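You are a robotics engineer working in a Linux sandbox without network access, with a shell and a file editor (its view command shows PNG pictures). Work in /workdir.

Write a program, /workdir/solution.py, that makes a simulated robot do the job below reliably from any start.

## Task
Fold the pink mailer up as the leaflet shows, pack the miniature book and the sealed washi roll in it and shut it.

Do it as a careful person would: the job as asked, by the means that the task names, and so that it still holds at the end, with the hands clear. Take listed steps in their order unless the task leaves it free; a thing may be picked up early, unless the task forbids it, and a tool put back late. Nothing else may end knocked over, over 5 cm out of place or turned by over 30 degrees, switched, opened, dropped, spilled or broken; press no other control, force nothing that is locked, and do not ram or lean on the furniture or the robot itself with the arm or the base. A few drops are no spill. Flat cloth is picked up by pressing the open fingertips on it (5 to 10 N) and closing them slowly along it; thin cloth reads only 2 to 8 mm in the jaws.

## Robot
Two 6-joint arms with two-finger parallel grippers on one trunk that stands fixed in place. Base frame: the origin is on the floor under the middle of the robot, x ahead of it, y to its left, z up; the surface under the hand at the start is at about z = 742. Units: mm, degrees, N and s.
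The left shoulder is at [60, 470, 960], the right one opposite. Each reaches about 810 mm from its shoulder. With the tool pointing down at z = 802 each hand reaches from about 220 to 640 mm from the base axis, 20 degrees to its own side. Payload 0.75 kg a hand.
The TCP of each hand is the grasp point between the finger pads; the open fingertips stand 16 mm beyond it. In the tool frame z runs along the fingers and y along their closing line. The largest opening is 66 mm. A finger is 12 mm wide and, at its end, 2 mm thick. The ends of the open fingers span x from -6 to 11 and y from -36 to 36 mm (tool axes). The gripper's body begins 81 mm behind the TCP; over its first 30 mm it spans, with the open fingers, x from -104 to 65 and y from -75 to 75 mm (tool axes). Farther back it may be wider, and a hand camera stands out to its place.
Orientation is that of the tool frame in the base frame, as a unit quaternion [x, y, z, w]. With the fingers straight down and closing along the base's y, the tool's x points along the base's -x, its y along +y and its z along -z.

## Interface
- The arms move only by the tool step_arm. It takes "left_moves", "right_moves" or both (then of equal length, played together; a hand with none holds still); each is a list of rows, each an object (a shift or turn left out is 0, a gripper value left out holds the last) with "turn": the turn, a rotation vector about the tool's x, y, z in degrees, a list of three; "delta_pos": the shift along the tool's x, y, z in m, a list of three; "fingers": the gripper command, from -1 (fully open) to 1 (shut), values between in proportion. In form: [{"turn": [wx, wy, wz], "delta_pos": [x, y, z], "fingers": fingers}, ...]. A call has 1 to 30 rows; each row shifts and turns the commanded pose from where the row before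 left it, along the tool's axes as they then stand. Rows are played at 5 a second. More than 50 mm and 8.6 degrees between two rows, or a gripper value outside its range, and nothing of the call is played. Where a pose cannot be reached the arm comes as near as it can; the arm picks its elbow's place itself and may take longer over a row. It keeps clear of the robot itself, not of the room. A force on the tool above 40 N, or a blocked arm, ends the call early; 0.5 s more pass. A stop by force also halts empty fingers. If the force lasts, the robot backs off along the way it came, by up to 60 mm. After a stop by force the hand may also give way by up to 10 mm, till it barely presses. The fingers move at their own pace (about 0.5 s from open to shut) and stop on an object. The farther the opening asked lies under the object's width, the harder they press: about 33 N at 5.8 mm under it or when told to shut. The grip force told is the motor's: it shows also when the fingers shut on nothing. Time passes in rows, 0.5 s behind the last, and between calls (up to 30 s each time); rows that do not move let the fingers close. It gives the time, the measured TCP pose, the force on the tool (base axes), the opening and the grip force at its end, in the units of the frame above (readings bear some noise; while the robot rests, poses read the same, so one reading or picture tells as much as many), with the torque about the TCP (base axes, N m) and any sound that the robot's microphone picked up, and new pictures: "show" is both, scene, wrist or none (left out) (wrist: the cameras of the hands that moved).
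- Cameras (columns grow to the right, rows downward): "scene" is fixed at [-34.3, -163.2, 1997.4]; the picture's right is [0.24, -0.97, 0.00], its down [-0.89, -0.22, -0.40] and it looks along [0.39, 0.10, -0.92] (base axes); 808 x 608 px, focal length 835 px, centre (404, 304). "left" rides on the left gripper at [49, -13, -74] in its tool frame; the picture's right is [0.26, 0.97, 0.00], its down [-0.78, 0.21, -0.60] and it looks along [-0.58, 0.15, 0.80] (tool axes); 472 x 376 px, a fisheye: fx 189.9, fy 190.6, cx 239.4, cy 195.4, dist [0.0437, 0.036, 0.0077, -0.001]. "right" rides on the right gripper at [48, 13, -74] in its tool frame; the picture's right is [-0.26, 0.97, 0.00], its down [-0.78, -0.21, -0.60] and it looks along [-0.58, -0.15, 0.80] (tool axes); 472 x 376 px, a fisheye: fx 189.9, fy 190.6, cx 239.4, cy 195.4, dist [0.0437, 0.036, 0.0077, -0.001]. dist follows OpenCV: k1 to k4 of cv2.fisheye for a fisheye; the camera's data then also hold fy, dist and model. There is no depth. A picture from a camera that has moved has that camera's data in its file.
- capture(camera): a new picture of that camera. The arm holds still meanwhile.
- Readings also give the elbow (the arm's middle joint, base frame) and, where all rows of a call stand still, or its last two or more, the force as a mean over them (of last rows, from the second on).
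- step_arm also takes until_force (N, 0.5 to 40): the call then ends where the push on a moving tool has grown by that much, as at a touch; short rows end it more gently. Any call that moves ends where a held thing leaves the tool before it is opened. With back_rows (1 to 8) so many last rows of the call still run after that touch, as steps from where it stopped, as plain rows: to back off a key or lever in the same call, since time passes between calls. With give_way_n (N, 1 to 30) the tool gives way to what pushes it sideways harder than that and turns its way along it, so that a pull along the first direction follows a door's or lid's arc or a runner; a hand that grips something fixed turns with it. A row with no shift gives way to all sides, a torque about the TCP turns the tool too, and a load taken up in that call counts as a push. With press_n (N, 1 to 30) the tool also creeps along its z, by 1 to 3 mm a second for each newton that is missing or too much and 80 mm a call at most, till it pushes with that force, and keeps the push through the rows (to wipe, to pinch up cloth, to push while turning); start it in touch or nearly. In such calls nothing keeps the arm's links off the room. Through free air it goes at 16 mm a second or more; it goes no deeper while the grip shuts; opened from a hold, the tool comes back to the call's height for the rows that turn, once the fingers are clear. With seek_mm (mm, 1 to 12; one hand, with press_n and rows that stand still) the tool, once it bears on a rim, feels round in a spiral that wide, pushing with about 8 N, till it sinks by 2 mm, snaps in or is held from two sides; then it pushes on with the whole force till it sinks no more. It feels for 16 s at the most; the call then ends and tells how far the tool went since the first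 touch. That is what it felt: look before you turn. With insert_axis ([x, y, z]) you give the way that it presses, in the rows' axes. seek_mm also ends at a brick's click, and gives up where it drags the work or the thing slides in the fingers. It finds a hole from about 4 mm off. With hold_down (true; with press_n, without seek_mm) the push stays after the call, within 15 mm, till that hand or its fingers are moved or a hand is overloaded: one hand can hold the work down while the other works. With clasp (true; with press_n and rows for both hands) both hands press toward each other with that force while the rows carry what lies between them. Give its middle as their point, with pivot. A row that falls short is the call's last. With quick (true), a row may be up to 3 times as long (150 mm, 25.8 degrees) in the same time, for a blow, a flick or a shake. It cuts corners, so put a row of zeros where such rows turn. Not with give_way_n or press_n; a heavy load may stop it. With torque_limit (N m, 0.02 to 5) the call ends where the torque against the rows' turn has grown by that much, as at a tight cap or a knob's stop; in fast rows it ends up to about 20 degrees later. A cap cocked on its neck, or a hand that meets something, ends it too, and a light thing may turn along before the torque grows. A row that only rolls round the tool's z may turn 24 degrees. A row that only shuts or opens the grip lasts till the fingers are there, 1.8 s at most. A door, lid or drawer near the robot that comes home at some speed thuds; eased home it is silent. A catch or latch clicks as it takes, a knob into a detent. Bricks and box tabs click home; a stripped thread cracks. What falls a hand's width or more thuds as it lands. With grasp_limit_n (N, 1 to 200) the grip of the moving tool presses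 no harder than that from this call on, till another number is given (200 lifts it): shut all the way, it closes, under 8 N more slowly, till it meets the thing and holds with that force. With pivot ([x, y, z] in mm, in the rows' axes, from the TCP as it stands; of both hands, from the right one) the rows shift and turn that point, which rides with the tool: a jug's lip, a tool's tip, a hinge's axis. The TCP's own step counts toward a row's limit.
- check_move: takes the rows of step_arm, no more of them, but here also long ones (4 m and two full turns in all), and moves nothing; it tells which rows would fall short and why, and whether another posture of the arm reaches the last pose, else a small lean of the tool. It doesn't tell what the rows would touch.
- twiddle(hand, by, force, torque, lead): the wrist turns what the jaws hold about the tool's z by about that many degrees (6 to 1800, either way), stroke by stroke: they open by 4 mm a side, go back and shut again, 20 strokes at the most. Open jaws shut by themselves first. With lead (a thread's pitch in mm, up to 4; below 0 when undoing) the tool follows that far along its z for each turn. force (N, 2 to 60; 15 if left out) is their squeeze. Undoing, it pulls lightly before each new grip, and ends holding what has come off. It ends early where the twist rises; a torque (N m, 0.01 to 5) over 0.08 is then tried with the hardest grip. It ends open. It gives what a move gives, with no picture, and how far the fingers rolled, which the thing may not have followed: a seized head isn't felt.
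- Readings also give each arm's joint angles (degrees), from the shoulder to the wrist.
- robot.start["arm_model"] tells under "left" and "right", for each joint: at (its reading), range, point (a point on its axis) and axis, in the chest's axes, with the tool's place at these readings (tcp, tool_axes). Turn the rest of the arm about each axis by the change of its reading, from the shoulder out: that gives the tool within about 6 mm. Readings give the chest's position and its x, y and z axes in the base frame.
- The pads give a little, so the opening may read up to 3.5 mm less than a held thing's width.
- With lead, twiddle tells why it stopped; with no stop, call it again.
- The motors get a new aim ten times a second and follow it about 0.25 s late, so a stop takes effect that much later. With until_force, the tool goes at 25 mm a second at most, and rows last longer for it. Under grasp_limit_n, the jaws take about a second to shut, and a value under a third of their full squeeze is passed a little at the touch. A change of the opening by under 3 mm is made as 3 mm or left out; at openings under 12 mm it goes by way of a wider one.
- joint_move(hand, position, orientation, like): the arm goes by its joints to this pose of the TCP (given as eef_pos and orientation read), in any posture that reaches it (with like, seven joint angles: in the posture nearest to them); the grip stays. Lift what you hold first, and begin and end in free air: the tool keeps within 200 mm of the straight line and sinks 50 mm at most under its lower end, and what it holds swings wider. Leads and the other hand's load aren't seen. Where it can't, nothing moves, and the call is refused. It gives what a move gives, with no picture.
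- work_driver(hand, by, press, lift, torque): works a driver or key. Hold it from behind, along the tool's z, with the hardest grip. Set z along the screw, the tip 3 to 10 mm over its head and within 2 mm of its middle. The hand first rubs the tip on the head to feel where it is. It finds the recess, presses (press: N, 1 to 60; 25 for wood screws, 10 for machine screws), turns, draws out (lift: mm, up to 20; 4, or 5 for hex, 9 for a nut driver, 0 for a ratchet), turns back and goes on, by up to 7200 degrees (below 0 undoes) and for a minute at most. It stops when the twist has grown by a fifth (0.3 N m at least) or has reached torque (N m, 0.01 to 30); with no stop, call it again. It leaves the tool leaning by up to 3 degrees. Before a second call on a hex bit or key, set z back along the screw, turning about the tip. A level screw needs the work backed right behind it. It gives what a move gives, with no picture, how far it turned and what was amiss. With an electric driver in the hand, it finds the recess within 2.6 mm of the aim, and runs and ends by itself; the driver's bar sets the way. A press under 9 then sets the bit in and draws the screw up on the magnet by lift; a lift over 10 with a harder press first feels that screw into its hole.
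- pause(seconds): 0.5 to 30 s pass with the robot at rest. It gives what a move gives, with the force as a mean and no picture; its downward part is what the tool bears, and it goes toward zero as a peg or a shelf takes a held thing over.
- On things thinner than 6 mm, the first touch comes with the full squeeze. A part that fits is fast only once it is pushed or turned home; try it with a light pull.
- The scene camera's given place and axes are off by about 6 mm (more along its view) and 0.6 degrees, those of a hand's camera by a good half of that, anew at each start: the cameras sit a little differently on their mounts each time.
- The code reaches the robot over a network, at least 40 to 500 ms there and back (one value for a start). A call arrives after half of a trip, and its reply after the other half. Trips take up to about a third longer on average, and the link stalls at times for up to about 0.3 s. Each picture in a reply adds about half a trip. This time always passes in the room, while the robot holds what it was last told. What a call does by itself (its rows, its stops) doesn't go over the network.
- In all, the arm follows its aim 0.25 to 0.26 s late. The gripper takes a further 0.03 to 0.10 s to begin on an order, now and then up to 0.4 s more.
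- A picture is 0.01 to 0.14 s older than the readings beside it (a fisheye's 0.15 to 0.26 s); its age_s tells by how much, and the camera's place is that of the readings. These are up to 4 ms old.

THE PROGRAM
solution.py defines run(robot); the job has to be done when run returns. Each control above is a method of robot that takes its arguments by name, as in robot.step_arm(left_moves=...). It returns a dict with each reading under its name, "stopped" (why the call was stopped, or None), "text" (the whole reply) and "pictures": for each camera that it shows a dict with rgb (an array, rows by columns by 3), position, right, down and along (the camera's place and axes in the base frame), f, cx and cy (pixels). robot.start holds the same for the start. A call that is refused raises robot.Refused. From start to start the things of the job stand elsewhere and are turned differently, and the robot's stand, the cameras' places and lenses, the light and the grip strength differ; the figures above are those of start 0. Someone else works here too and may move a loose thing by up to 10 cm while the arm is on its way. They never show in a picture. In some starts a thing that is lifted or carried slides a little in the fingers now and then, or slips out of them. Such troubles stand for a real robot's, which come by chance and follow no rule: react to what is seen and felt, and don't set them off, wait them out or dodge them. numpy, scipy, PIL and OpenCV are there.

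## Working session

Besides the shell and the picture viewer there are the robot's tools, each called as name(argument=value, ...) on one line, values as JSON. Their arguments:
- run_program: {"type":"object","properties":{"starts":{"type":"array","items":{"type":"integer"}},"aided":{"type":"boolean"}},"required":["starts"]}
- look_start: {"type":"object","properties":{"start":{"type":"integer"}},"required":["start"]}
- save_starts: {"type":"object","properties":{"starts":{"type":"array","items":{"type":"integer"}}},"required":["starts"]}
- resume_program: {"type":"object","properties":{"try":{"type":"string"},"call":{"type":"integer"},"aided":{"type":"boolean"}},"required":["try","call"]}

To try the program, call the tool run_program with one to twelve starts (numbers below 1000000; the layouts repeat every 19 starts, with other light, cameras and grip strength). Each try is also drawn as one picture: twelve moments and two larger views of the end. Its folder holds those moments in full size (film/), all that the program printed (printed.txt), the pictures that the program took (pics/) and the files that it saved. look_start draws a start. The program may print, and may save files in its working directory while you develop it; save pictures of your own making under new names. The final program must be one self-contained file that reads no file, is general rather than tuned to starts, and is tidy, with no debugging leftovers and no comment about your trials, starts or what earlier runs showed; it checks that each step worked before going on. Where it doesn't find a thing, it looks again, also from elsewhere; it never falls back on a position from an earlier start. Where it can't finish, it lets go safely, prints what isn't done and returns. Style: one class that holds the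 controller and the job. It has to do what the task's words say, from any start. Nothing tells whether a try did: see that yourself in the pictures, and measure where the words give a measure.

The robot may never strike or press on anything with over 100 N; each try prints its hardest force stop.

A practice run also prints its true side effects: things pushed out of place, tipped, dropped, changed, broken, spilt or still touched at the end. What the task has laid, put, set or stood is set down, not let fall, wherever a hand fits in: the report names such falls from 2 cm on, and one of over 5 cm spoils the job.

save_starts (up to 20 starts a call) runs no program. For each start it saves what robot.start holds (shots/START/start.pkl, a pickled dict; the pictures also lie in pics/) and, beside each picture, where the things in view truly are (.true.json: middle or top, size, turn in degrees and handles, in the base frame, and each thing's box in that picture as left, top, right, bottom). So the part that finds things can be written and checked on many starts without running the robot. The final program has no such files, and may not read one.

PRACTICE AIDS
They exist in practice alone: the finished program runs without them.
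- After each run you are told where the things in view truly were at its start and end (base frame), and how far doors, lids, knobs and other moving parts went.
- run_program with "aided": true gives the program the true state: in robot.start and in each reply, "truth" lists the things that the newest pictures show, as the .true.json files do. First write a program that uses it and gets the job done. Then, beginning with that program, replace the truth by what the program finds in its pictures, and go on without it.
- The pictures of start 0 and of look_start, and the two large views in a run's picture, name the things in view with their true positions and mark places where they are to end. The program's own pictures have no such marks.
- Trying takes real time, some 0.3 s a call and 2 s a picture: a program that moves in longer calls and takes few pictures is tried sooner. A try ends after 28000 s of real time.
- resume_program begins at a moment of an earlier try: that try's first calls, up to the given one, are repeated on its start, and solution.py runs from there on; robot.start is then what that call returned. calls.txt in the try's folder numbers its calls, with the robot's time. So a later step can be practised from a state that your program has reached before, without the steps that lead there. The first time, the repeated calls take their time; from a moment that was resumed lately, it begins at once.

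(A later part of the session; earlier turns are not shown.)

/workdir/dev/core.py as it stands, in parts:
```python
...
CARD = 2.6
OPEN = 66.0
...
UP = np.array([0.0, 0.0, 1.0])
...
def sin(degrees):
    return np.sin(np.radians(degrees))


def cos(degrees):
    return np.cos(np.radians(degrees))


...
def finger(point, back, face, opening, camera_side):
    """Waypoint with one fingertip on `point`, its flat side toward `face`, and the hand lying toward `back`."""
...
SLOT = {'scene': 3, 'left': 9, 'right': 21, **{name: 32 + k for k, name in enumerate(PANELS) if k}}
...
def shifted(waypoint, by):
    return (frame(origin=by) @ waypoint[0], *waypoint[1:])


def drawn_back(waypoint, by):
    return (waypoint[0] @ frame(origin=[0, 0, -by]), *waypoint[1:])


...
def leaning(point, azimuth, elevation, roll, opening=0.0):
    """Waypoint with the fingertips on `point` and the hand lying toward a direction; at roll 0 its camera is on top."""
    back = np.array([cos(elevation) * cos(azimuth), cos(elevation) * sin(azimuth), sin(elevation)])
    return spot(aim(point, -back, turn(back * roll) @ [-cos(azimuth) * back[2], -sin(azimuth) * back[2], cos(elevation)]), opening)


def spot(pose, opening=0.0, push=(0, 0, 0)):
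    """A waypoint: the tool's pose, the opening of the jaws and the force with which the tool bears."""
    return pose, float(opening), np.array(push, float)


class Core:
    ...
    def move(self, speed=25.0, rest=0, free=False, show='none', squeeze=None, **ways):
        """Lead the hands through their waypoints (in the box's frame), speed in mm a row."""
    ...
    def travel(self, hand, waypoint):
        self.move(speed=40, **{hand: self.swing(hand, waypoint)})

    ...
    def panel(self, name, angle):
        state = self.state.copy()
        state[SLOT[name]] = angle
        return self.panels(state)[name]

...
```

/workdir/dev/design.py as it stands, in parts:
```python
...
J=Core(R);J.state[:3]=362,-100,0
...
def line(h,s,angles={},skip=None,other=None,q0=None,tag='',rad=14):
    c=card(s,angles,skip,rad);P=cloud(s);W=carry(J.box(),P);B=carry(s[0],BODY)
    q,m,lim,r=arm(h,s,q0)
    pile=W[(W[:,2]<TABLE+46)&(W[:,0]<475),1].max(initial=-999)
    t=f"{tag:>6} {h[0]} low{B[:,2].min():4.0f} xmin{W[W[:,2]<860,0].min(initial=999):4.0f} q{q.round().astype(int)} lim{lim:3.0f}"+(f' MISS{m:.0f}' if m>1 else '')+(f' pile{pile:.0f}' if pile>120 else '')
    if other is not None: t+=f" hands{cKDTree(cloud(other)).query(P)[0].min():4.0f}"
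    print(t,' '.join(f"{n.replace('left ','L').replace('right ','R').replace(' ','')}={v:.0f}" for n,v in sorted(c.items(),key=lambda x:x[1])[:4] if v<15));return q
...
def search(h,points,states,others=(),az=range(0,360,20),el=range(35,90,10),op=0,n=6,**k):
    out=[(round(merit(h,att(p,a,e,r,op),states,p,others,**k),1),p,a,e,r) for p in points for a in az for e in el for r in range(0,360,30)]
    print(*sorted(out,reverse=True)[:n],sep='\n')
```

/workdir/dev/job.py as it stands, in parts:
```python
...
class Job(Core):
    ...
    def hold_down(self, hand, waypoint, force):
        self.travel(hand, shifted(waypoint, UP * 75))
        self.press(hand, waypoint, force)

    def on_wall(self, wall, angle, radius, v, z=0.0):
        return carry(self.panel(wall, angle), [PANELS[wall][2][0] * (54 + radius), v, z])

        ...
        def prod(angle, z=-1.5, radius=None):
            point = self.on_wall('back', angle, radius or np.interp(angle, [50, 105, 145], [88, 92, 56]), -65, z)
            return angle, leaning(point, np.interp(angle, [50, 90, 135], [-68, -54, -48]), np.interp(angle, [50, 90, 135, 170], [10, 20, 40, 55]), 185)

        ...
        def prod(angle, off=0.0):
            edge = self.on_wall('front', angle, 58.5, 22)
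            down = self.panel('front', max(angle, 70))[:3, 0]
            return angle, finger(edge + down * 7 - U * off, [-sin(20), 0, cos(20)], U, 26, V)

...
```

```bash
cd /workdir && cat dev/job.py && cat solution.py && cat dev/harness.py && cat dry.py
```

```text
from core import *
WORK = np.array([362.0, -100.0, 0.0])
OTHER = {'left': 'right', 'right': 'left'}
U, V = np.eye(3)[:2]
SHOW='wrist'
class Job(Core):
    def look(self, *names):
        for name in names:
            r = self.fit_blank(self.view(name), (16, 8, 4, 2))
        print('   look', r, self.state[:3], {n: round(self.state[k]) for n, k in SLOT.items() if k > 32 and abs(self.state[k]) > 2})

    def note(self, label, hand, both=True):
        op = self.now[hand + '_opening']
        B = self.box()[:3, :3]
        t = ' '.join(f"{x['name'][12:].replace('left ','L').replace('right ','R').replace(' wall','').replace(' ','')}={x['now']:.0f}" for x in self.now.get('truth') or [] if abs(x.get('now', 0)) > 1.6) if self.now.get('pictures') else ''
        if t: t += ''.join(' @%.0f,%.0f,%.0f y%.0f t%.0f' % (*x['centre'], x['yaw'] + 90, x['tilt']) for x in self.now['truth'] if x['name'] == 'pink mailer')
        print(f'  ({self.robot.n})', label, *[self.tip(hand, TIP + [0, s * op / 2, 0]) for s in ((-1, 1) if op > 3 else (0,))][:2 if both else 1] if both else [min([self.tip(hand, TIP + [0, s * op / 2, 0]) for s in (-1, 1)], key=lambda p: -abs(p[0]))], *(['op', op] if both else []),
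              'F', (B.T @ self.now[hand + '_ft_force']).round().astype(int), t, *[v for k, v in self.now.items() if 'sound' in k or 'hear' in k])

    def park(self, hand):
        self.move(speed=40, **{hand: leaning([-10, 230 * SIDE[hand], 130], 100 * SIDE[hand], 70, 80 * SIDE[hand] * -1, OPEN)})

    def slide(self, place):
        """Drag the blank to a place (x, y, yaw) with both open fingertips."""
        hand = 'left' if self.state[1] > -50 else 'right'
        grip = leaning([0, 50 * SIDE[hand], CARD + 1.5], 90 * SIDE[hand], 70, 180, OPEN)
        self.move(**{hand: shifted(grip, UP * 70)})
        self.press(hand, grip, 12)
        target = spot(inverse(self.box()) @ self.box(place) @ grip[0], OPEN)
        self.move(speed=10, rest=1, **{hand: bearing(target, 12)})
        self.rise(hand, 80)
        self.state[:3] = place
        self.doubt(10, 4)
        self.look('left', 'right')

    def straddle(self, root, out, lean, camera, tilt, opening):
        """Pose with one fingertip on root and the other toward out, raised by tilt; the hand leans along the crease."""
        axis = np.cross(out, UP)
        pose = aim([0, 0, 0], -UP * cos(lean) - axis * sin(lean), axis * camera)
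        pose = frame(origin=np.array(out) * opening / 2) @ pose
        return frame(turn(axis * tilt), np.array(root) + UP * (0.5 + 3.5 * abs(sin(lean)) + 1.5 * sin(tilt))) @ pose

    def lever(self, hand, edge, out, length, lean, camera, end=45, force=14, squeeze=8, entry=None):
        """Hold the card down behind a crease with one finger, take the panel's edge with the other and tilt the hand."""
        out = np.array(out, float)
        chord = min(length + 8, OPEN)
        root = np.array([*edge, CARD]) - out * (chord + 2)
        entry = out * 7 if entry is None else np.array(entry)
        pose = lambda tilt, opening, shift=(0, 0, 0): frame(origin=shift) @ self.straddle(root, out, lean, camera, tilt, opening)
        self.travel(hand, spot(pose(-4, chord, entry + UP * 80), chord))
        self.move(**{hand: spot(pose(-4, chord, entry + UP * 25), chord)})
        self.move(speed=5, free=True, rest=1, **{hand: spot(pose(-4, chord, entry + UP * 8), chord)})
        self.move(speed=2, rest=1, **{hand: [spot(pose(-4, chord, shift + UP), chord) for shift in (entry, out * (entry @ out), out * 0)]})
        self.move(speed=2, rest=1, **{hand: [spot(pose(-1.7, chord), chord), spot(pose(-1.7, chord), chord, -UP * force)]})
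        self.note('pressed', hand)
        self.jaws(hand, 0, squeeze, 8)
        self.note('shut', hand)
        held = self.now[hand + '_opening']
        self.move(speed=8, rest=1, show='wrist', **{hand: [spot(pose(t, held - t / 30), 0, -UP * force) for t in np.linspace(-1.7, end, 8)[1:]]})
        self.note('tilted', hand)
        self.opening[hand] = min(held + 2, OPEN)
        self.move(speed=2, rest=3, **{hand: spot(pose(end, OPEN), OPEN, -UP * force)})
        self.move(show='wrist', rest=1, **{hand: [spot(pose(end, OPEN, UP * 3), OPEN), spot(pose(end - 10, OPEN, UP * 28), OPEN), spot(pose(0, OPEN, UP * 80 + out * 20), OPEN)]})
        self.note('off', hand)

    def yielding(self, hand, along, push):
        """How far (mm a newton) the fingertips give way along a direction under a push."""
        jacobian = self.forward(hand, self.plan[hand])[1][:3]
        axes = self.box()[:3, :3]
        return (axes @ along) @ (jacobian / STIFFNESS) @ np.degrees(jacobian).T @ (axes @ push) / 1000

    def sweep(self, hand, name, path, force=0.0, limit=16, grip=0.0, speed=6, also=0):
        """Lead a hand through (angle, waypoint) pairs round a panel's crease, adding the push that the crease takes."""
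        for angle, waypoint in path:
            axes = self.panel(name, angle)[:3, :3]
            normal = axes[:, 2]
            push = normal - grip * axes[:, :2] @ PANELS[name][2]
            self.move(speed=speed, rest=1, show=SHOW, **{hand: spot(*waypoint[:2], push * max(force, 0) + also)})
            behind = (carry(waypoint[0], TIP) - self.tip(hand)) @ normal
            self.state[SLOT[name]] = angle
            self.note(f'{angle:.0f} f{force:.1f} b{behind:.1f}', hand, False)
            force = np.clip(force + behind / max(self.yielding(hand, normal, push), 0.8), 0, limit)
        return force

    def carry_off(self, hand, centre, yaw, to, to_yaw):
        grip = lambda c, a, z: spot(inverse(self.box()) @ aim([*c[:2], TABLE + z], -UP, [-sin(a), cos(a), 0]), OPEN)
        self.move(**{hand: [grip(centre, yaw, 80), grip(centre, yaw, 25)]})
        self.move(speed=6, rest=1, **{hand: grip(centre, yaw, 4)})
        self.jaws(hand, 0, 20, 6)
        self.move(speed=15, **{hand: [spot(w[0], 0) for w in (grip(centre, yaw, 50), grip(to, to_yaw, 50), grip(to, to_yaw, 10))]})
        self.move(speed=3, rest=1, **{hand: spot(grip(to, to_yaw, 3)[0], 0)})
        self.jaws(hand, OPEN, rows=3)
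        self.rise(hand, 90)

    def hold_down(self, hand, waypoint, force):
        self.travel(hand, shifted(waypoint, UP * 75))
        self.press(hand, waypoint, force)

    def on_wall(self, wall, angle, radius, v, z=0.0):
        return carry(self.panel(wall, angle), [PANELS[wall][2][0] * (54 + radius), v, z])

    def lift_wall(self, wall, end=100):
        """Slide a finger under the wall's right ear up to the wall's end, and lead that round the crease."""
        def scoop(angle, v, z=0.0):
            roll = min(angle, 86) if wall == 'back' else angle * 0.3
            slope, lean = np.interp(roll, [8, 28, 55, 75], [35, 29, 14, 5]), np.interp(roll, [8, 45], [0, 20 * (wall == 'back')])
            axes = self.panel(wall, roll)[:3, :3]
            back = axes @ [sin(lean) * cos(slope), -cos(lean) * cos(slope), sin(slope)]
            return finger(self.on_wall(wall, angle, 44, -v, z), back, axes[:, 2], OPEN, -axes[:, 0])

        start = scoop(0, 148, 1.5)
        self.travel('right', shifted(start, UP * 70))
        z = 2 + self.land('right', start)[0][2, 3] - start[0][2, 3]
        self.move(speed=5, right=[scoop(0, 148, z + 1.5), scoop(0, 105, z + 1), scoop(0, 95, z)])
        corner = scoop(0, 84, z)
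        v = 84 - (self.feel('right', corner, V * 4)[0][1, 3] - corner[0][1, 3])
        self.note(f'corner {z:.1f} {v:.1f}', 'right')
        force = self.sweep('right', wall, [(a, scoop(a, v, z)) for a in np.linspace(0, end, 9)[1:]], 2, limit=8, also=V * 3)
        rest = 0.6 * (end - 15)
        self.unwind('right', wall, [(a, scoop(a, v, z)) for a in np.linspace(end, rest, 4)[1:]], force * 0.5)
        clear = scoop(rest - 6, v, -3)
        self.move(speed=10, right=[clear, shifted(drawn_back(clear, 40), -V * 50)])
        self.doubt(3, 2, **{wall: (rest - 3, 6)})

    def unwind(self, hand, name, path, force):
        """Follow a panel as it springs back, with ever less push."""
        pushes = np.linspace(force, 0, len(path))
        self.move(speed=6, rest=1, **{hand: [spot(*way[:2], self.panel(name, a)[:3, 2] * push) for (a, way), push in zip(path, pushes)]})

    def crease_back_wall(self):
        def prod(angle, z=-1.5, radius=None):
            point = self.on_wall('back', angle, radius or np.interp(angle, [50, 105, 145], [88, 92, 56]), -65, z)
            return angle, leaning(point, np.interp(angle, [50, 90, 135], [-68, -54, -48]), np.interp(angle, [50, 90, 135, 170], [10, 20, 40, 55]), 185)

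        start = prod(46, -10)[1]
        self.travel('right', shifted(start, -V * 100))
        self.move(speed=15, rest=1, free=True, right=start)
        force = self.sweep('right', 'back', [prod(a) for a in (60, 75, 90, 102, 114, 126)], 0.5, grip=0.3)
        self.sweep('right', 'back', [prod(a) for a in (138, 148, 158, 166, 166)], force + 1, limit=13)
        self.unwind('right', 'back', [prod(a, radius=54) for a in (145, 130, 115, 100, 90)], 5)
        clear = prod(82, -6, 54)[1]
        self.move(speed=10, right=[clear, shifted(clear, -V * 110)])
        self.doubt(4, 2, back=(88, 5))

    def crease_front_wall(self):
        def prod(angle, off=0.0):
            edge = self.on_wall('front', angle, 58.5, 22)
            down = self.panel('front', max(angle, 70))[:3, 0]
            return angle, finger(edge + down * 7 - U * off, [-sin(20), 0, cos(20)], U, 26, V)

        start = prod(46, 8)[1]
        self.travel('right', shifted(start, UP * 70))
        self.move(speed=10, rest=1, free=True, right=start)
        self.sweep('right', 'front', [prod(a) for a in (60, 75, 90, 102, 114, 126, 138, 148, 158, 166, 166)], 0.5, limit=13)
        self.unwind('right', 'front', [prod(a) for a in (145, 130, 115, 100, 90)], 5)
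        self.move(speed=10, right=[prod(86, 6)[1], shifted(prod(86, 6)[1], UP * 50)])
        self.doubt(4, 2, front=(88, 5))
import sys; sys.path.insert(0,'/workdir/dev')
from job import *
from harness import *
def run(robot):
    j,at=begin(Job,robot)
    if at=='work':
        j.lever('left',[0,211],V,57,-33,1,end=40,force=18,squeeze=7)
        j.doubt(3,2,**{'left inner':(15,6)})
        j.lever('right',[0,-211],-V,57,0,1,end=45,force=18,squeeze=7)
        j.doubt(3,2,**{'right inner':(18,6)});j.look('left','right')
        j.lever('right',[80,-135],-V,50,0,1,end=36,force=18,squeeze=7)
        j.lever('right',[-80,-135],-V,50,0,1,end=36,force=18,squeeze=7)
        j.doubt(4,2,**{'right back ear':(17,6),'right front ear':(17,6)});j.look('left','right')
        mark(j,'pre');at='pre'
    if at=='pre':
        j.hold_down('left',leaning([-15,20,CARD+1.5],170,55,90),15)
        j.lift_wall('back')
        j.rise('left',60);j.look('left','right')
        j.hold_down('left',leaning([15,25,CARD+1.5],110,62,90),15)
        j.lift_wall('front')
        j.rise('left',75);j.look('left','right')
        mark(j,'lifted');at='lifted'
    if at=='lifted':
        j.hold_down('left',leaning([0,144,CARD+1.5],90,50,180,OPEN),22);j.note('hold','left')
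        j.crease_back_wall()
        j.crease_front_wall()
        j.rise('left',75);j.look('left','right');truth(j)
        mark(j,'walls')
import pickle,os,glob,numpy as np
np.set_printoptions(precision=1,suppress=True,linewidth=200)
class Wrap:
    def __init__(s,r,n=0): s.r=r;s.start=r.start;s.Refused=r.Refused;s.n=n;s.truth={}
    def __getattr__(s,k):
        f=getattr(s.r,k)
        def g(**a):
            s.n+=1;o=f(**a)
            for t in o.get('truth',None) or []: s.truth[t['name']]=dict(t,n=s.n)
            return o
        return g
def mark(j,name):
    r=j.robot;j.now=r.pause(seconds=.5)
    d={k:v for k,v in j.__dict__.items() if k not in('robot','now')}
    key=f"{j.now['clock']}_{j.now['left_eef_pos']}_{j.now['right_eef_pos']}".replace(' ','')
    os.makedirs('/workdir/marks',exist_ok=True)
    pickle.dump((name,r.n,d),open(f'/workdir/marks/{key}.pkl','wb'));print('MARK',name,'call',r.n)
def begin(cls,robot):
    s=robot.start
    if s['clock']==0: return cls(Wrap(robot)),None
    def dist(f):
        c,l,r=map(eval,os.path.basename(f)[:-4].split('_'))
        return abs(c-s['clock'])*3+np.linalg.norm(np.r_[l,r]-np.r_[s['left_eef_pos'],s['right_eef_pos']])
    f=min(glob.glob('/workdir/marks/*.pkl'),key=dist)
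    name,n,d=pickle.load(open(f,'rb'));print('RESUME',name,round(dist(f),1))
    j=cls.__new__(cls);j.__dict__.update(d);j.robot=Wrap(robot,n);j.now=s
    return j,name
def truth(j,label='',cam='scene'):
    if cam: j.robot.capture(camera=cam)
    t={k:v for k,v in j.robot.truth.items() if v['n']>=j.robot.n-(0 if cam else 1)}
    ab=lambda n:n.replace('pink mailer ','').replace('left ','L').replace('right ','R').replace(' wall','').replace(' ','')
    m=t.get('pink mailer',{})
    print(f'[{j.robot.n}]',label,m.get('centre'),m.get('yaw'),m.get('tilt'),' '.join(f"{ab(k)}={v['now']:.0f}" for k,v in sorted(t.items()) if 'now' in v and abs(v['now'])>.6))
def st(j,label=''):
    B=j.box()[:3,:3]
    print(f'  ({j.robot.n})',label,*[f"{h[0]} {j.tip(h)} F{B.T@j.now[h+'_ft_force']}" for h in('left','right')],[l for l in j.now['text'].split('\n') if 'sound' in l or 'heard' in l] or '')
LOG=[]
def log(j,tag=''):
    LOG.append(dict(tag=tag,now={k:v for k,v in j.now.items() if k not in('pictures','truth')},cmd=dict(j.command),goal=dict(j.goal),plan=dict(j.plan),drift=dict(j.drift),lag=dict(j.lag),state=j.state))
    pickle.dump((j.chain,LOG),open('log.pkl','wb'))
from core import *
from scipy.spatial import cKDTree
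def _box(x,y,z,s=10):
    g=[np.linspace(a,b,max(2,int((b-a)/s)+1)) for a,b in(x,y,z)]
    P=np.stack(np.meshgrid(*g,indexing='ij'),-1);m=np.ones(P.shape[:3],bool);m[1:-1,1:-1,1:-1]=0
    return P[m]
BODY=np.vstack([_box((-35,33),(-75,75),(-105,-70)),_box((33,62),(-22,22),(-95,-72)),_box((-108,-35),(-23,23),(-150,-85)),_box((-35,35),(-35,35),(-230,-105))])
def fingers(op):
    P=[]
    for d in (0,3,7,12,18,25,32,39,46,56,66,76):
        w=min(2.7+.42*d,28);t=min(1.5+.52*d,28);c=2.5*max(0,1-d/80)
        for x in np.linspace(-w,w,max(2,int(w/3)+1)):
            for y in (0,t/2,t):
                for sg in(1,-1): P.append((c+x,sg*(y+op/2),16-d))
    return np.array(P)
def cloud(X,op): return carry(X,np.vstack([BODY,fingers(op)]))
def clearance(j):
    c={h:cloud(j.goal[h],j.opening[h]) for h in HANDS}
    return cKDTree(c['left']).query(c['right'])[0].min(),[carry(j.goal[h],BODY)[:,2].min()-TABLE for h in HANDS]
class Fake:
    """kinematic stand-in for dry runs"""
    class Refused(Exception): pass
    def __init__(s,j): s.j=j;s.n=0;s.truth={};s.t=0;s.start=None
    def reply(s):
        j=s.j;o={'stopped':None,'text':'','clock':s.t,'pictures':{}}
        for h in HANDS:
            X=j.forward(h,j.plan[h])[0];z=min(carry(j.goal[h],TIP+[0,y*j.opening[h]/2,0])[2] for y in(-1,1))-TABLE
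            o.update({h+'_eef_pos':X[:3,3].tolist(),h+'_orientation':Rotation.from_matrix(X[:3,:3]).as_quat().tolist(),h+'_joint angles':np.insert(j.plan[h],2,0).tolist(),h+'_ft_force':[0,0,max(0,2-z)*3],h+'_opening':j.opening[h] or 58,h+'_torque':[0,0,0],h+'_grip_force':0})
        return o
    def step_arm(s,**a):
        s.n+=1
        for h in HANDS:
            for r in a.get(h+'_moves',[]):
                if np.linalg.norm(r.get('delta_pos',[0]))>.05 or np.linalg.norm(r.get('turn',[0]))>8.6: print('ROW TOO LONG')
        s.t+=.5+.2*max(len(a.get(h+'_moves',[])) for h in HANDS);return s.reply()
    def capture(s,**a): s.n+=1;return s.reply()
    def pause(s,**a): s.n+=1;return s.reply()
SD={}
def card_gap(j,P):
    if not SD:
        for n,p in PANELS.items():
            im=np.ones((800,800),np.uint8);cv2.fillPoly(im,[np.round(np.array(p[3])[:,::-1]+400).astype(np.int32)],0)
            SD[n]=cv2.distanceTransform(im,cv2.DIST_L2,5)
    P=carry(inverse(j.box()),P);o=[]
    for n,X in j.panels().items():
        Q=carry(inverse(X),P);i=np.clip(Q[:,:2]+400,0,799).astype(int)
        o.append((np.hypot(SD[n][i[:,0],i[:,1]],Q[:,2]-CARD/2).min()-CARD/2,n))
    return min(o)
def audit(j):
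    if len(j.goal)<2: return
    d,low=clearance(j);P=np.vstack([cloud(j.goal[h],j.opening[h]) for h in HANDS]);k=P[P[:,2]<860,0].min(initial=999)
    q=[j.solve(h,j.goal[h],j.plan[h]+j.offsets(h))[0] for h in HANDS]
    r=[np.linalg.norm((j.forward(h,a)[2][4]-j.chain[h]['points'][1])) for h,a in zip(HANDS,q)]
    v=np.r_[d,low,k,610-np.array(r),[abs(a[4]) for a in q],[175-abs(a[5]) for a in q]]
    for h in HANDS:
        g=card_gap(j,carry(j.goal[h],BODY))
        if g[0]<8: j.robot.cards[j.robot.n,h]=min(j.robot.cards.get((j.robot.n,h),g),g)
    A=j.robot.worst;A[j.robot.n]=np.minimum(A.get(j.robot.n,v),v)
def report(j):
    print('call hands lowL lowR xmin reachL reachR j5L j5R j6L j6R')
    for n,v in j.robot.worst.items():
        if (v<[10,9,9,180,15,15,12,12,8,8]).any(): print(n+1,v.round().astype(int))
    print('CARD',' '.join(f'{n+1}{h[0]}:{g[1]}={g[0]:.0f}' for (n,h),g in j.robot.cards.items()))
def dry(cls,name):
    f=max((f for f in glob.glob('/workdir/marks/*.pkl') if pickle.load(open(f,'rb'))[0]==name),key=os.path.getmtime)
    j=cls.__new__(cls);_,n,d=pickle.load(open(f,'rb'));j.__dict__.update(d);j.robot=Fake(j);j.robot.n=n;j.robot.worst={};j.robot.cards={};j.now=j.robot.reply();j.learn_lag=lambda h:None
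    j.audit=lambda:audit(j);j.view=lambda *a:None;j.fit_blank=lambda *a:None
    return j
import sys;sys.path.insert(0,'/workdir/dev')
import harness,solution
solution.mark=solution.st=solution.truth=solution.log=lambda *a,**k:None
J=[]
def b(cls,robot): J.append(harness.dry(cls,sys.argv[1]));return J[0],sys.argv[1]
solution.begin=b
try: solution.run(None)
except RuntimeError as e: print('call',J[0].robot.n+1,e)
harness.report(J[0]);print('dry',J[0].robot.n,'calls',round(J[0].robot.t),'s')
```

```bash
cd /workdir && sed -n 182,232p dev/core.py && cat dev/design.py && ls tmp runs | head -120 && cat tmp/mont.py
```

```text
        self.opening = {h: OPEN for h in HANDS}
        self.push, self.strain = {h: np.zeros(3) for h in HANDS}, {h: np.zeros(6) for h in HANDS}

    # ---- kinematics
    def forward(self, hand, joints):
        """Tool pose, its Jacobian (mm and degrees per degree) and the joints' places."""
        chain = self.chain[hand]
        pose, axes, points = np.eye(4), [], []
        for axis, point, angle in zip(chain['axes'], chain['points'], joints - chain['zero']):
            axes.append(pose[:3, :3] @ axis)
            points.append(carry(pose, point))
            spin = turn(axis * angle)
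            pose = pose @ frame(spin, point - spin @ point)
        pose = pose @ chain['tool']
        axes, points = np.array(axes), np.array(points)
        return pose, np.vstack([np.radians(np.cross(axes, pose[:3, 3] - points)).T, axes.T]), points

    def solve(self, hand, target, joints):
        """Joint angles near the given ones that bring the tool to the target, and what is missing."""
        weight = np.array([1, 1, 1, 3, 3, 3.0])
        limits = self.chain[hand]['limits']
        for _ in range(50):
            pose, jacobian, _ = self.forward(hand, joints)
            miss = gap(target, pose) * weight
            if np.abs(miss).max() < 0.02:
                break
            jacobian = jacobian * weight[:, None]
            step = np.linalg.solve(jacobian.T @ jacobian + 0.01 * np.eye(6), jacobian.T @ miss)
            joints = np.clip(joints + step / max(1, np.abs(step).max() / 20), limits[:, 0], limits[:, 1])
        return joints, np.abs(miss).max()

    def posture(self, hand, target):
        """The joint angles for a pose with the wrist bent its usual way, or None."""
        wrist = carry(target, [0, 0, -200])
        swivel = np.degrees(np.arctan2(470 - SIDE[hand] * wrist[1], wrist[0] - 60))
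        for twist in (0, 90, -90):
            for roll in (0, 120, -120):
                joints, miss = self.solve(hand, target, np.array([swivel, 25, 100, twist, 60, roll], float))
                if miss < 0.5 and joints[4] > 0:
                    return joints

    def offsets(self, hand, state=None):
        return (self.state if state is None else state)[SLOT[hand]:SLOT[hand] + 6]

    def read_joints(self, hand, reply=None):
        return np.array((reply or self.now)[hand + '_joint angles'])[JOINTS]

    def read_pose(self, hand, reply=None):
        reply = reply or self.now
        return frame(Rotation.from_quat(reply[hand + '_orientation']).as_matrix(), reply[hand + '_eef_pos'])

from core import *
import pickle
from harness import _box
from scipy.spatial import cKDTree
np.set_printoptions(precision=2,suppress=True,linewidth=200)
class R: start=pickle.load(open('/workdir/shots/10/start.pkl','rb'))
J=Core(R);J.state[:3]=362,-100,0
BODY=np.vstack([_box((-35,33),(-75,75),(-105,-70),7),_box((33,62),(-22,22),(-95,-72),7),_box((-108,-35),(-23,23),(-150,-85),7),_box((-35,35),(-35,35),(-230,-105),10)])
def fingers(op):
    P=[]
    for d in (0,3,6,9,12,16,20,24,28,32,37,42,47,52,58,64,70,76,82):
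        w=min(2.7+.42*d,28);t=min(1.5+.52*d,28);c=2.5*max(0,1-d/80)
        for x in np.linspace(-w,w,max(2,int(w/2.5)+1)):
            for y in np.linspace(0,t,2+int(t/8)):
                for sg in(1,-1): P.append((c+x,sg*(y+op/2),16-d))
    return np.array(P)
_f={}
def cloud(s):
    op=round(s[1])
    if op not in _f: _f[op]=np.vstack([BODY,fingers(op)])
    return carry(s[0],_f[op])
_sd={}
for n,p in PANELS.items():
    im=np.ones((1600,1600),np.uint8);cv2.fillPoly(im,[np.round((np.array(p[3])[:,::-1]+400)*2).astype(np.int32)],0)
    _sd[n]=cv2.distanceTransform(im,cv2.DIST_L2,5)/2
def poses(angles):
    st=J.state.copy()
    for k,v in angles.items():
        for n in PANELS:
            if n!='base' and (n==k or n.endswith(' '+k)): st[SLOT[n]]=v
    return J.panels(st)
def card(s,angles,skip=None,rad=14):
    P=cloud(s)
    if skip is not None:
        for q in np.atleast_2d(skip): P=P[np.linalg.norm(P-q,axis=1)>rad]
    o={}
    for n,X in poses(angles).items():
        Q=carry(inverse(X),P);i=np.clip((Q[:,:2]+400)*2,0,1599).astype(int)
        o[n]=np.hypot(_sd[n][i[:,0],i[:,1]],Q[:,2]-CARD/2).min()-CARD/2
    return o
def arm(h,s,q0=None):
    X=J.box()@s[0];sd=SIDE[h];best=None
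    w=X[:3,3]-200*X[:3,2];az=np.degrees(np.arctan2(w[1]-470*sd,w[0]-60))
    for q in ([q0] if q0 is not None else [])+[[-az*sd,10,95,0,75,r] for r in (30,-100,130)]:
        q,m=J.solve(h,X,np.array(q,float))
        if m<1: break
    L=J.chain[h]['limits'];pts=J.forward(h,q)[2]
    return q,m,np.minimum(q-L[:,0],L[:,1]-q).min(),np.linalg.norm(pts[4]-pts[1])
def line(h,s,angles={},skip=None,other=None,q0=None,tag='',rad=14):
    c=card(s,angles,skip,rad);P=cloud(s);W=carry(J.box(),P);B=carry(s[0],BODY)
    q,m,lim,r=arm(h,s,q0)
    pile=W[(W[:,2]<TABLE+46)&(W[:,0]<475),1].max(initial=-999)
    t=f"{tag:>6} {h[0]} low{B[:,2].min():4.0f} xmin{W[W[:,2]<860,0].min(initial=999):4.0f} q{q.round().astype(int)} lim{lim:3.0f}"+(f' MISS{m:.0f}' if m>1 else '')+(f' pile{pile:.0f}' if pile>120 else '')
    if other is not None: t+=f" hands{cKDTree(cloud(other)).query(P)[0].min():4.0f}"
    print(t,' '.join(f"{n.replace('left ','L').replace('right ','R').replace(' ','')}={v:.0f}" for n,v in sorted(c.items(),key=lambda x:x[1])[:4] if v<15));return q
def draw(name,items,views=((1,0,0),(0,1,0),(0,0,1)),S=1.1):
    """items: list of (angles,[spots]) -> one row of three orthographic views each"""
    rows=[]
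    for angles,spots in items:
        ims=[]
        for ax in ((1,2,-1),(0,2,1),(1,0,-1)):
            im=np.full((330,480,3),255,np.uint8)
            px=lambda P:np.round(np.c_[240+ax[2]*P[:,ax[0]]*S*.9,(310 if ax[1]==2 else 190)-P[:,ax[1]]*S*.9]).astype(np.int32)
            for s,c in zip(spots,((90,90,90),(200,140,60))):
                for p in px(cloud(s)): cv2.circle(im,tuple(map(int,p)),0,c)
            for n,X in poses(angles).items():
                o=np.array(PANELS[n][3]);cv2.polylines(im,[px(carry(X,np.c_[o,o[:,0]*0+1.3]))],1,(160,0,255))
            ims.append(im)
        rows.append(np.hstack(ims))
    cv2.imwrite(name,np.vstack(rows))

def att(p,az,el,roll,op=0):
    back=np.array([cos(el)*cos(az),cos(el)*sin(az),sin(el)])
    return spot(aim(p,-back,turn(back*roll)@np.array([-cos(az),-sin(az),0]) if el==90 else turn(back*roll)@UP),op)
def merit(h,s,states,skip,others=(),rad=25,cap=25):
    W=carry(J.box(),cloud(s))
    m=min(carry(s[0],BODY)[:,2].min()-3,W[W[:,2]<860,0].min(initial=999)-186,cap)
    low=W[(W[:,2]<TABLE+60)&(W[:,0]<485)]
    if len(low): m=min(m,np.maximum(155-low[:,1],low[:,2]-TABLE-42).min())
    if m<-5: return m
    for a in states: m=min(m,min(v for k,v in card(s,a,skip,rad).items() if k!='base'))
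    if m<0: return m
    for o in others: m=min(m,cKDTree(cloud(o)).query(cloud(s))[0].min()-5)
    q,miss,lim,r=arm(h,s)
    return min(m,lim*1.5-3*miss,abs(q[4])*1.5-10)
def search(h,points,states,others=(),az=range(0,360,20),el=range(35,90,10),op=0,n=6,**k):
    out=[(round(merit(h,att(p,a,e,r,op),states,p,others,**k),1),p,a,e,r) for p in points for a in az for e in el for r in range(0,360,30)]
    print(*sorted(out,reverse=True)[:n],sep='\n')
runs:
002_start0
003_start6
004_start9
005_start10
006_start10
007_start10
008_start10
009_start10
010_start10
011_start10
012_start10
013_start10
014_start10
015_start10
016_start10
017_start10
018_start10
019_start10
020_start10
021_start10
022_start10
023_start10
024_start10
025_start10
026_start10
027_start10
028_start10
029_start10
030_start10
031_start10
032_start10
033_start10
034_start10
035_start10

tmp:
a.png
all1.png
all2.png
an1.py
an10.py
an11.py
an12.py
an2.py
an3.py
an4.py
an5.py
an6.py
an7.py
an8.py
an9.py
avg.npy
avg.png
blank.png
cal6.pkl
d1.py
d2.py
d3.py
d4.py
d5.py
d6.py
d7.py
d8.py
exp_front.py
geo.py
lay.py
leaf.png
mont.py
occ_open.npy
occ_shut.npy
rect.py
res3.pkl
views9.pkl
import sys,cv2,numpy as np
# usage: mont.py out cols scale files...
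out,cols,sc=sys.argv[1],int(sys.argv[2]),float(sys.argv[3])
ims=[]
for f in sys.argv[4:]:
    im=cv2.imread(f);im=cv2.resize(im,None,fx=sc,fy=sc,interpolation=cv2.INTER_CUBIC if sc>1 else cv2.INTER_AREA)
    cv2.putText(im,f.split('/')[-1],(5,18),0,.55,(0,255,255),2);ims.append(im)
h=max(i.shape[0] for i in ims);w=max(i.shape[1] for i in ims)
rows=(len(ims)+cols-1)//cols
M=np.zeros((h*rows,w*cols,3),np.uint8)
for k,i in enumerate(ims): M[k//cols*h:k//cols*h+i.shape[0],k%cols*w:k%cols*w+i.shape[1]]=i
cv2.imwrite(out,M)
```

View /workdir/start0/pics/000_scene.png

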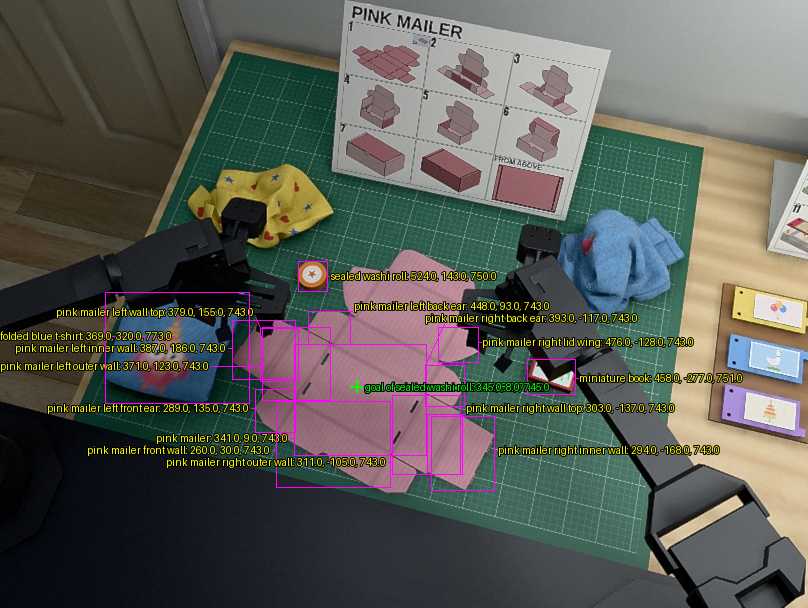

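View /workdir/tmp/leaf.png

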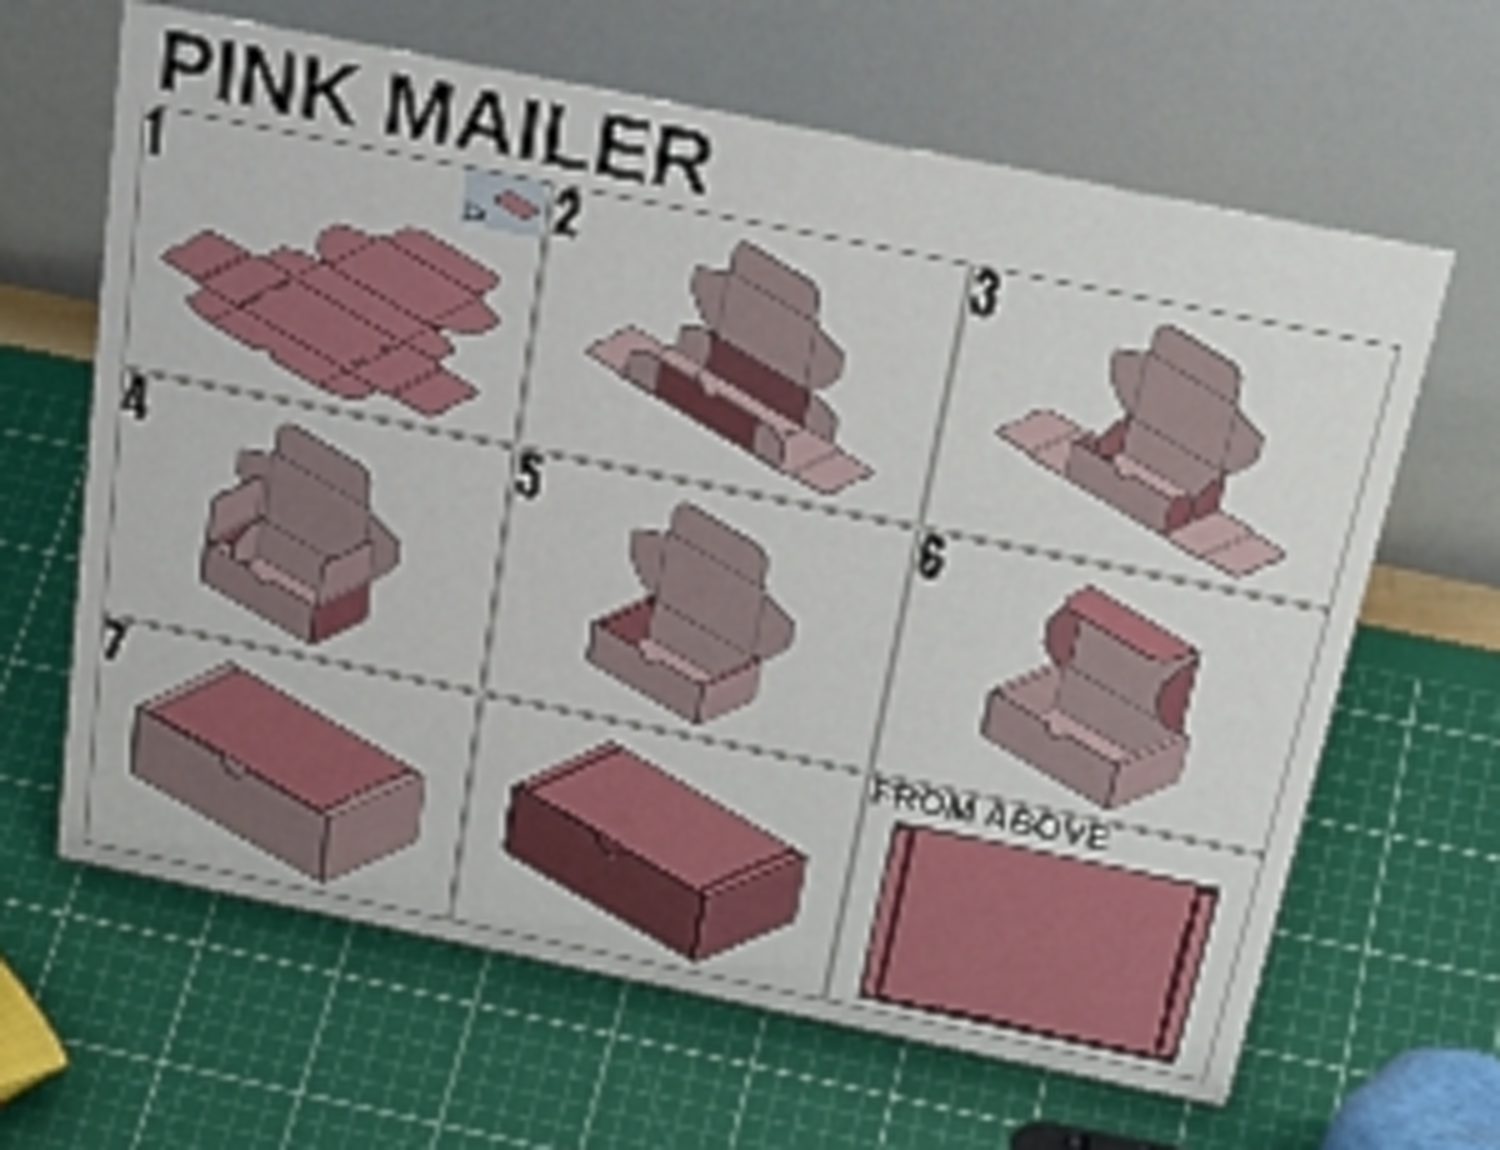

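```bash
cd /workdir && sed -n 232,262p dev/core.py; ls runs/035_start10 runs/035_start10/film; cat runs/035_start10/printed.txt | cut -c1-200 | tail -50
```

```text
    def true_pose(self, hand, state=None, reply=None):
        joints = self.read_joints(hand, reply)
        fix = self.forward(hand, joints + self.offsets(hand, state))[0] @ inverse(self.forward(hand, joints)[0])
        return fix @ self.read_pose(hand, reply)

    def box(self, state=None):
        state = self.state if state is None else state
        return frame(turn([0, 0, state[2]]), [state[0], state[1], TABLE])

    def tip(self, hand, at=TIP):
        return carry(inverse(self.box()) @ self.true_pose(hand), at)

    # ---- motion
    def lag_terms(self, hand, joints, drift):
        pose, jacobian, points = self.forward(hand, joints)
        load = [np.linalg.norm((points[4] + points[2] - 2 * points[1])[:2]) / 720, np.linalg.norm((points[4] - points[2])[:2]) / 320]
        terms = np.hstack([np.eye(6), np.eye(6)[:, 1:3] * load, -np.diag(drift)])
        return pose, jacobian, terms

    def anchor(self, hand, target):
        """Go by the joints to a pose in free air; this also fixes the commanded pose."""
        like = [SIDE[hand] * 0 + 30, 10, 0, 95, 0, 75, 30]
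        before = self.read_joints(hand)
        self.now = self.robot.joint_move(hand=hand, position=target[:3, 3].tolist(), like=like,
                                         orientation=Rotation.from_matrix(target[:3, :3]).as_quat().tolist())
        self.command[hand] = target
        self.plan[hand] = self.read_joints(hand)
        self.drift[hand] = np.clip((self.plan[hand] - before) / 2, -1, 1)
        self.goal[hand] = self.true_pose(hand)

runs/035_start10:
calls.txt
film
film.png
pics
printed.txt
solution.py

runs/035_start10/film:
00_125s.png
01_132s.png
02_141s.png
03_148s.png
04_157s.png
05_167s.png
06_177s.png
07_186s.png
08_196s.png
09_207s.png
10_207s.png
11_209s.png
RESUME ear 0.3
  (59) mat [  99.5 -148.     3.5] [  99.9 -111.5   56.1] op 64.0 F [-7 -4 14] 
  (61) corner 1.8 86.7 [ 99.6 -86.7   3.5] [ 99.7 -48.9  57.4] op 65.9 F [-3 -6  4] 
  (62) 12 f1.5 b1.8 [ 97.  -86.2  11.1] F [ 8  1 -8] Rbackear=33 back=12 @368,-86,743 y1 t0
  (63) 25 f3.2 b3.0 [ 93.8 -86.7  18.9] F [  8   1 -10] Rbackear=32 back=22 @368,-86,744 y1 t0
  (64) 38 f6.4 b2.0 [ 89.1 -87.   28.2] F [ 7 -2 -8] Rbackear=28 back=35 @368,-86,744 y1 t0
  (65) 50 f8.0 b0.8 [ 81.7 -87.   36.1] F [ 6 -4 -1] Rbackear=22 back=49 @368,-86,743 y1 t0
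  (66) 62 f8.0 b-0.4 [ 72.2 -86.   41.5] F [ 6 -5  1] Rbackear=22 back=63 @368,-86,743 y1 t0
  (67) 75 f7.7 b-0.1 [ 63.5 -86.1  44.8] F [ 7 -4  3] Rbackear=21 back=75 @368,-86,743 y1 t0
  (68) 88 f7.6 b-0.1 [ 53.9 -86.3  46.3] F [ 7 -5  0] Rbackear=21 back=88 @368,-86,743 y1 t0
  (69) 100 f7.6 b1.9 [ 46.3 -86.7  44.9] F [10 -2 -3] Rbackear=23 back=96 @367,-86,743 y0 t0
  (70) 85 f6.0 b-7.0 [ 51.7 -84.2  40.1] F [ 0 -1  2] Rbackear=19 back=90 @367,-86,743 y0 t0
  (71) 65 f2.6 b-2.9 [ 70.  -85.3  39.9] F [-1  0 -2] Rbackear=19 back=64 @367,-86,743 y0 t0
   look (107, 0.33) [364.5 -91.   -0.3] {'back': 46, 'right back ear': 20}
  (81) hold [-33.  143.8   6.5] [ 32.7 143.7   6.7] op 65.7 F [-1  3 34] 
MARK b1 call 82
  (85) 60 f0.5 b-0.0 [100.  -64.6  75.4] F [ 8  2 -5] Lwalltop=4 Louter=2 Rlidwing=4 Rbackear=19 back=59 @368,-86,756 y0 t6
  (86) 75 f0.5 b1.2 [ 80.6 -64.8  85.2] F [ 9  2 -4] Lwalltop=5 Louter=2 Rlidwing=5 Rbackear=19 Lbackear=-2 back=70 @368,-86,759 y0 t7
  (87) 90 f1.1 b1.5 [ 58.3 -66.9  90.7] F [8 3 0] Lwalltop=3 Louter=2 Rbackear=19 back=90 @368,-87,755 y0 t5
  (88) 102 f1.8 b1.2 [ 39.5 -66.6  88.6] F [8 1 0] Rbackear=19 lid=3 back=100 @368,-87,744 y0 t0
  (89) 114 f2.3 b3.3 [ 27.4 -66.2  76.1] F [8 1 0] Rbackear=18 lid=4 back=112 Router=-6 Rwalltop=3 @368,-87,746 y0 t1
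  (90) 126 f3.9 b-1.0 [ 15.3 -66.6  57.7] F [ 7  1 -1] lid=2 back=127 @368,-87,744 y0 t0
  (91) 138 f3.3 b2.9 [ 13.2 -64.2  45.8] F [5 2 2] Lbackear=-2 back=136 @368,-87,744 y0 t0
  (92) 150 f5.0 b8.8 [ 21.  -64.4  33.7] F [ 6  2 11] Rbackear=-5 Lbackear=-5 back=139 @368,-87,743 y0 t0
  (93) 162 f11.3 b14.4 [ 21.7 -64.4  29.9] F [ 5  2 14] Rbackear=-11 Lbackear=-11 back=142 @368,-87,743 y0 t0
  (94) 174 f16.0 b17.1 [ 26.  -65.2  24.2] F [ 6  4 19] Rbackear=-18 Lbackear=-17 back=144 @368,-87,743 y0 t0
  (95) 174 f16.0 b16.6 [ 25.7 -65.2  23.8] F [ 6  4 17] Rbackear=-21 Lbackear=-20 back=146 @368,-87,743 y0 t0
  (96) 160 f12.0 b7.2 [ 20.  -66.5  24.3] F [ 6  1 14] Rbackear=-25 Lbackear=-24 back=147 @365,-88,743 y-1 t0
  (97) 145 f16.0 b-5.5 [ 14.3 -67.6  25.8] F [ 6 -3 11] Rbackear=-28 Lbackear=-27 back=148 @362,-88,743 y-2 t0
  (98) 130 f13.0 b-16.4 [ 13.  -66.1  29. ] F [ 0 -5  5] Rbackear=-25 Lbackear=-25 back=145 @362,-89,744 y-2 t0
  (99) 115 f5.2 b-9.5 [ 27.4 -62.9  42.4] F [-5 -2  2] Rbackear=-5 Lbackear=-11 back=116 @362,-89,744 y-2 t0
  (100) 100 f0.9 b-0.8 [ 47.7 -65.9  48.6] F [-4 -1  2] Rbackear=-5 Lbackear=-11 back=92 @362,-89,744 y-2 t0
   look (15, 0.27) [356.6 -97.6  -4.2] {'back': 93, 'right back ear': 20}
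[105]  [362.0, -89.0, 744.0] -92.0 0 back=86 Lbackear=-11 Lfrontear=1 lid=1 Rbackear=-5 Rlidwing=1 Rwalltop=1
MARK b3 call 106
```

```bash
cd /workdir && cat > tmp/d9.py <<'E'
import sys;sys.path.insert(0,'/workdir/dev')
from design import *
from job import *
J.__class__=Job
def scoop(wall,angle,v,z=0.0):
    roll = min(angle, 86) if wall == 'back' else angle * 0.3
    slope, lean = np.interp(roll, [8, 28, 55, 75], [35, 29, 14, 5]), np.interp(roll, [8, 45], [0, 20 * (wall == 'back')])
    axes = J.panel(wall, roll)[:3, :3]
    back = axes @ [sin(lean) * cos(slope), -cos(lean) * cos(slope), sin(slope)]
    return finger(J.on_wall(wall, angle, 44, -v, z), back, axes[:, 2], OPEN, -axes[:, 0])
oth=[scoop('front',a,86,2) for a in (0,50,100)]
st=[{'back':50,'front':a,'left inner':15} for a in (60,100)]
search('left',[(0,20,4),(10,35,4),(0,45,4)],st,oth,az=range(40,200,20),el=range(50,90,10),n=10)
for a in (0,25,50,75,100): line('right',scoop('front',a,86,2),{'back':50,'front':a,'right front ear':20,'right back ear':17,'right inner':18},skip=J.on_wall('front',a,44,-86,2))
for a in (100,75,50,44):
  line('right',scoop('back',a,86,2),{'back':max(a,50),'right front ear':20,'right back ear':17,'right inner':18},skip=J.on_wall('back',a,44,-86,2))
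c=scoop('back',44,86,-3)
for d,s in ((10,15),(20,30),(40,50),(0,30),(0,60),(0,90)):
  line('right',shifted(drawn_back(c,d),-V*s),{'back':50,'right front ear':20,'right back ear':17,'right inner':18},tag=f'{d},{s}')
E
python3 tmp/d9.py
```

```text
(np.float64(20.6), (10, 35, 4), 80, 60, 90)
(np.float64(17.2), (10, 35, 4), 80, 70, 90)
(np.float64(17.2), (10, 35, 4), 80, 70, 30)
(np.float64(17.1), (0, 45, 4), 80, 60, 90)
(np.float64(17.1), (0, 20, 4), 80, 60, 90)
(np.float64(15.7), (10, 35, 4), 80, 70, 210)
(np.float64(15.6), (0, 45, 4), 80, 70, 90)
(np.float64(15.2), (0, 45, 4), 60, 60, 120)
(np.float64(15.1), (10, 35, 4), 80, 70, 180)
(np.float64(15.1), (0, 45, 4), 60, 60, 150)
       r low  17 xmin 204 q[ 31  30 142 116  51 -81] lim 36 Rfrontear=-1 front=12 Rinner=12
       r low  30 xmin 217 q[ 29  27 139 103  51 -63] lim 39 Rfrontear=-1 front=11
       r low  37 xmin 238 q[ 25  27 134  93  55 -50] lim 43 Rfrontear=-1 front=10
       r low  37 xmin 263 q[ 21  30 128  86  61 -39] lim 40 Rfrontear=-1 front=10
       r low  28 xmin 291 q[ 19  35 121  83  67 -31] lim 35 Rfrontear=-1 front=11
       r low  20 xmin 290 q[  16   39  126  104   65 -162] lim 13 Rbackear=1 Rwing=6 Rinner=6 back=8
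       r low  23 xmin 315 q[  14   40  119   95   66 -143] lim 30 Rbackear=-0 Rwing=5 back=8 Rinner=9
       r low  28 xmin 338 q[  16   38  114   92   60 -113] lim 32 Rbackear=-1 Rwing=6 back=9
       r low  27 xmin 346 q[  16   38  113   90   58 -105] lim 32 Rbackear=1 Rwing=5 back=8
 10,15 r low  28 xmin 349 q[  12   38  114   87   60 -105] lim 32 Rbackear=11
 20,30 r low  33 xmin 360 q[   9   37  115   84   61 -105] lim 33 
 40,50 r low  42 xmin 363 q[   3   35  116   79   64 -105] lim 35 
  0,30 r low  24 xmin 349 q[  12   38  114   87   60 -106] lim 32 
  0,60 r low  24 xmin 349 q[   7   38  115   83   62 -107] lim 32 
  0,90 r low  24 xmin 349 q[   2   38  116   79   64 -108] lim 32 
```

```bash
cd /workdir && python3 - <<'E'
import re
s=open('dev/job.py').read()
s=s.replace("""        self.move(speed=6, rest=1, **{hand: [spot(*way[:2], self.panel(name, a)[:3, 2] * push) for (a, way), push in zip(path, pushes)]})
""","""        self.move(speed=6, rest=1, **{hand: [spot(*way[:2], self.panel(name, a)[:3, 2] * push) for (a, way), push in zip(path, pushes)]})
        self.state[SLOT[name]] = path[-1][0]
""")
s=s.replace("[-sin(20), 0, cos(20)], U, 26, V)","[-sin(20), 0, cos(20)], U, 26, -V)")
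s=s.replace("""        start = prod(46, 8)[1]
        self.travel('right', shifted(start, UP * 70))""","""        start = prod(46, 8)[1]
        self.travel('right', shifted(start, UP * 70 - V * 130))
        self.move(right=shifted(start, UP * 50))""")
open('dev/job.py','w').write(s)
s=open('solution.py').read()
s=s.replace("        j.hold_down('left',leaning([-15,20,CARD+1.5],170,55,90),15)\n","        j.travel('right',leaning([40,-190,110],-90,60,90,OPEN))\n        j.hold_down('left',leaning([-15,20,CARD+1.5],170,55,90),15)\n")
s=s.replace("leaning([15,25,CARD+1.5],110,62,90)","leaning([10,35,CARD+1.5],80,60,90)")
open('solution.py','w').write(s)
E
python3 dry.py work | grep -v '^  ('
```

```text
   look None [365.4 -91.8   0.1] {'left inner': 15, 'right inner': 18}
   look None [365.4 -91.8   0.1] {'left inner': 15, 'right front ear': 17, 'right back ear': 17, 'right inner': 18}
   look None [365.4 -91.8   0.1] {'back': 48, 'left inner': 15, 'right front ear': 17, 'right back ear': 17, 'right inner': 18}
   look None [365.4 -91.8   0.1] {'front': 48, 'back': 48, 'left inner': 15, 'right front ear': 17, 'right back ear': 17, 'right inner': 18}
   look None [365.4 -91.8   0.1] {'front': 88, 'back': 88, 'left inner': 15, 'right front ear': 17, 'right back ear': 17, 'right inner': 18}
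call hands lowL lowR xmin reachL reachR j5L j5R j6L j6R
148 [ 68  31  96 168 192 178  29  44  59 171]
149 [ 60  31  98 177 192 175  29  45  59 171]
154 [  3  31 103 244 192 150  29  46  59 163]
155 [  3  31  96 253 192 147  29  45  59 162]
156 [  3  31  89 256 192 144  29  45  59 162]
157 [  2  31  81 259 192 142  29  44  59 162]
158 [  2  31  75 260 192 141  29  43  59 162]
159 [  2  31  75 261 192 141  29  43  59 162]
160 [  3  31  79 222 192 142  29  44  59 162]
CARD 97r:right inner=7 98r:right inner=6 99r:right wing=3 133r:right wing=5 134r:right wing=4 135r:right wing=6 137l:left wing=5 146r:tuck=-1
dry 163 calls 231 s
```

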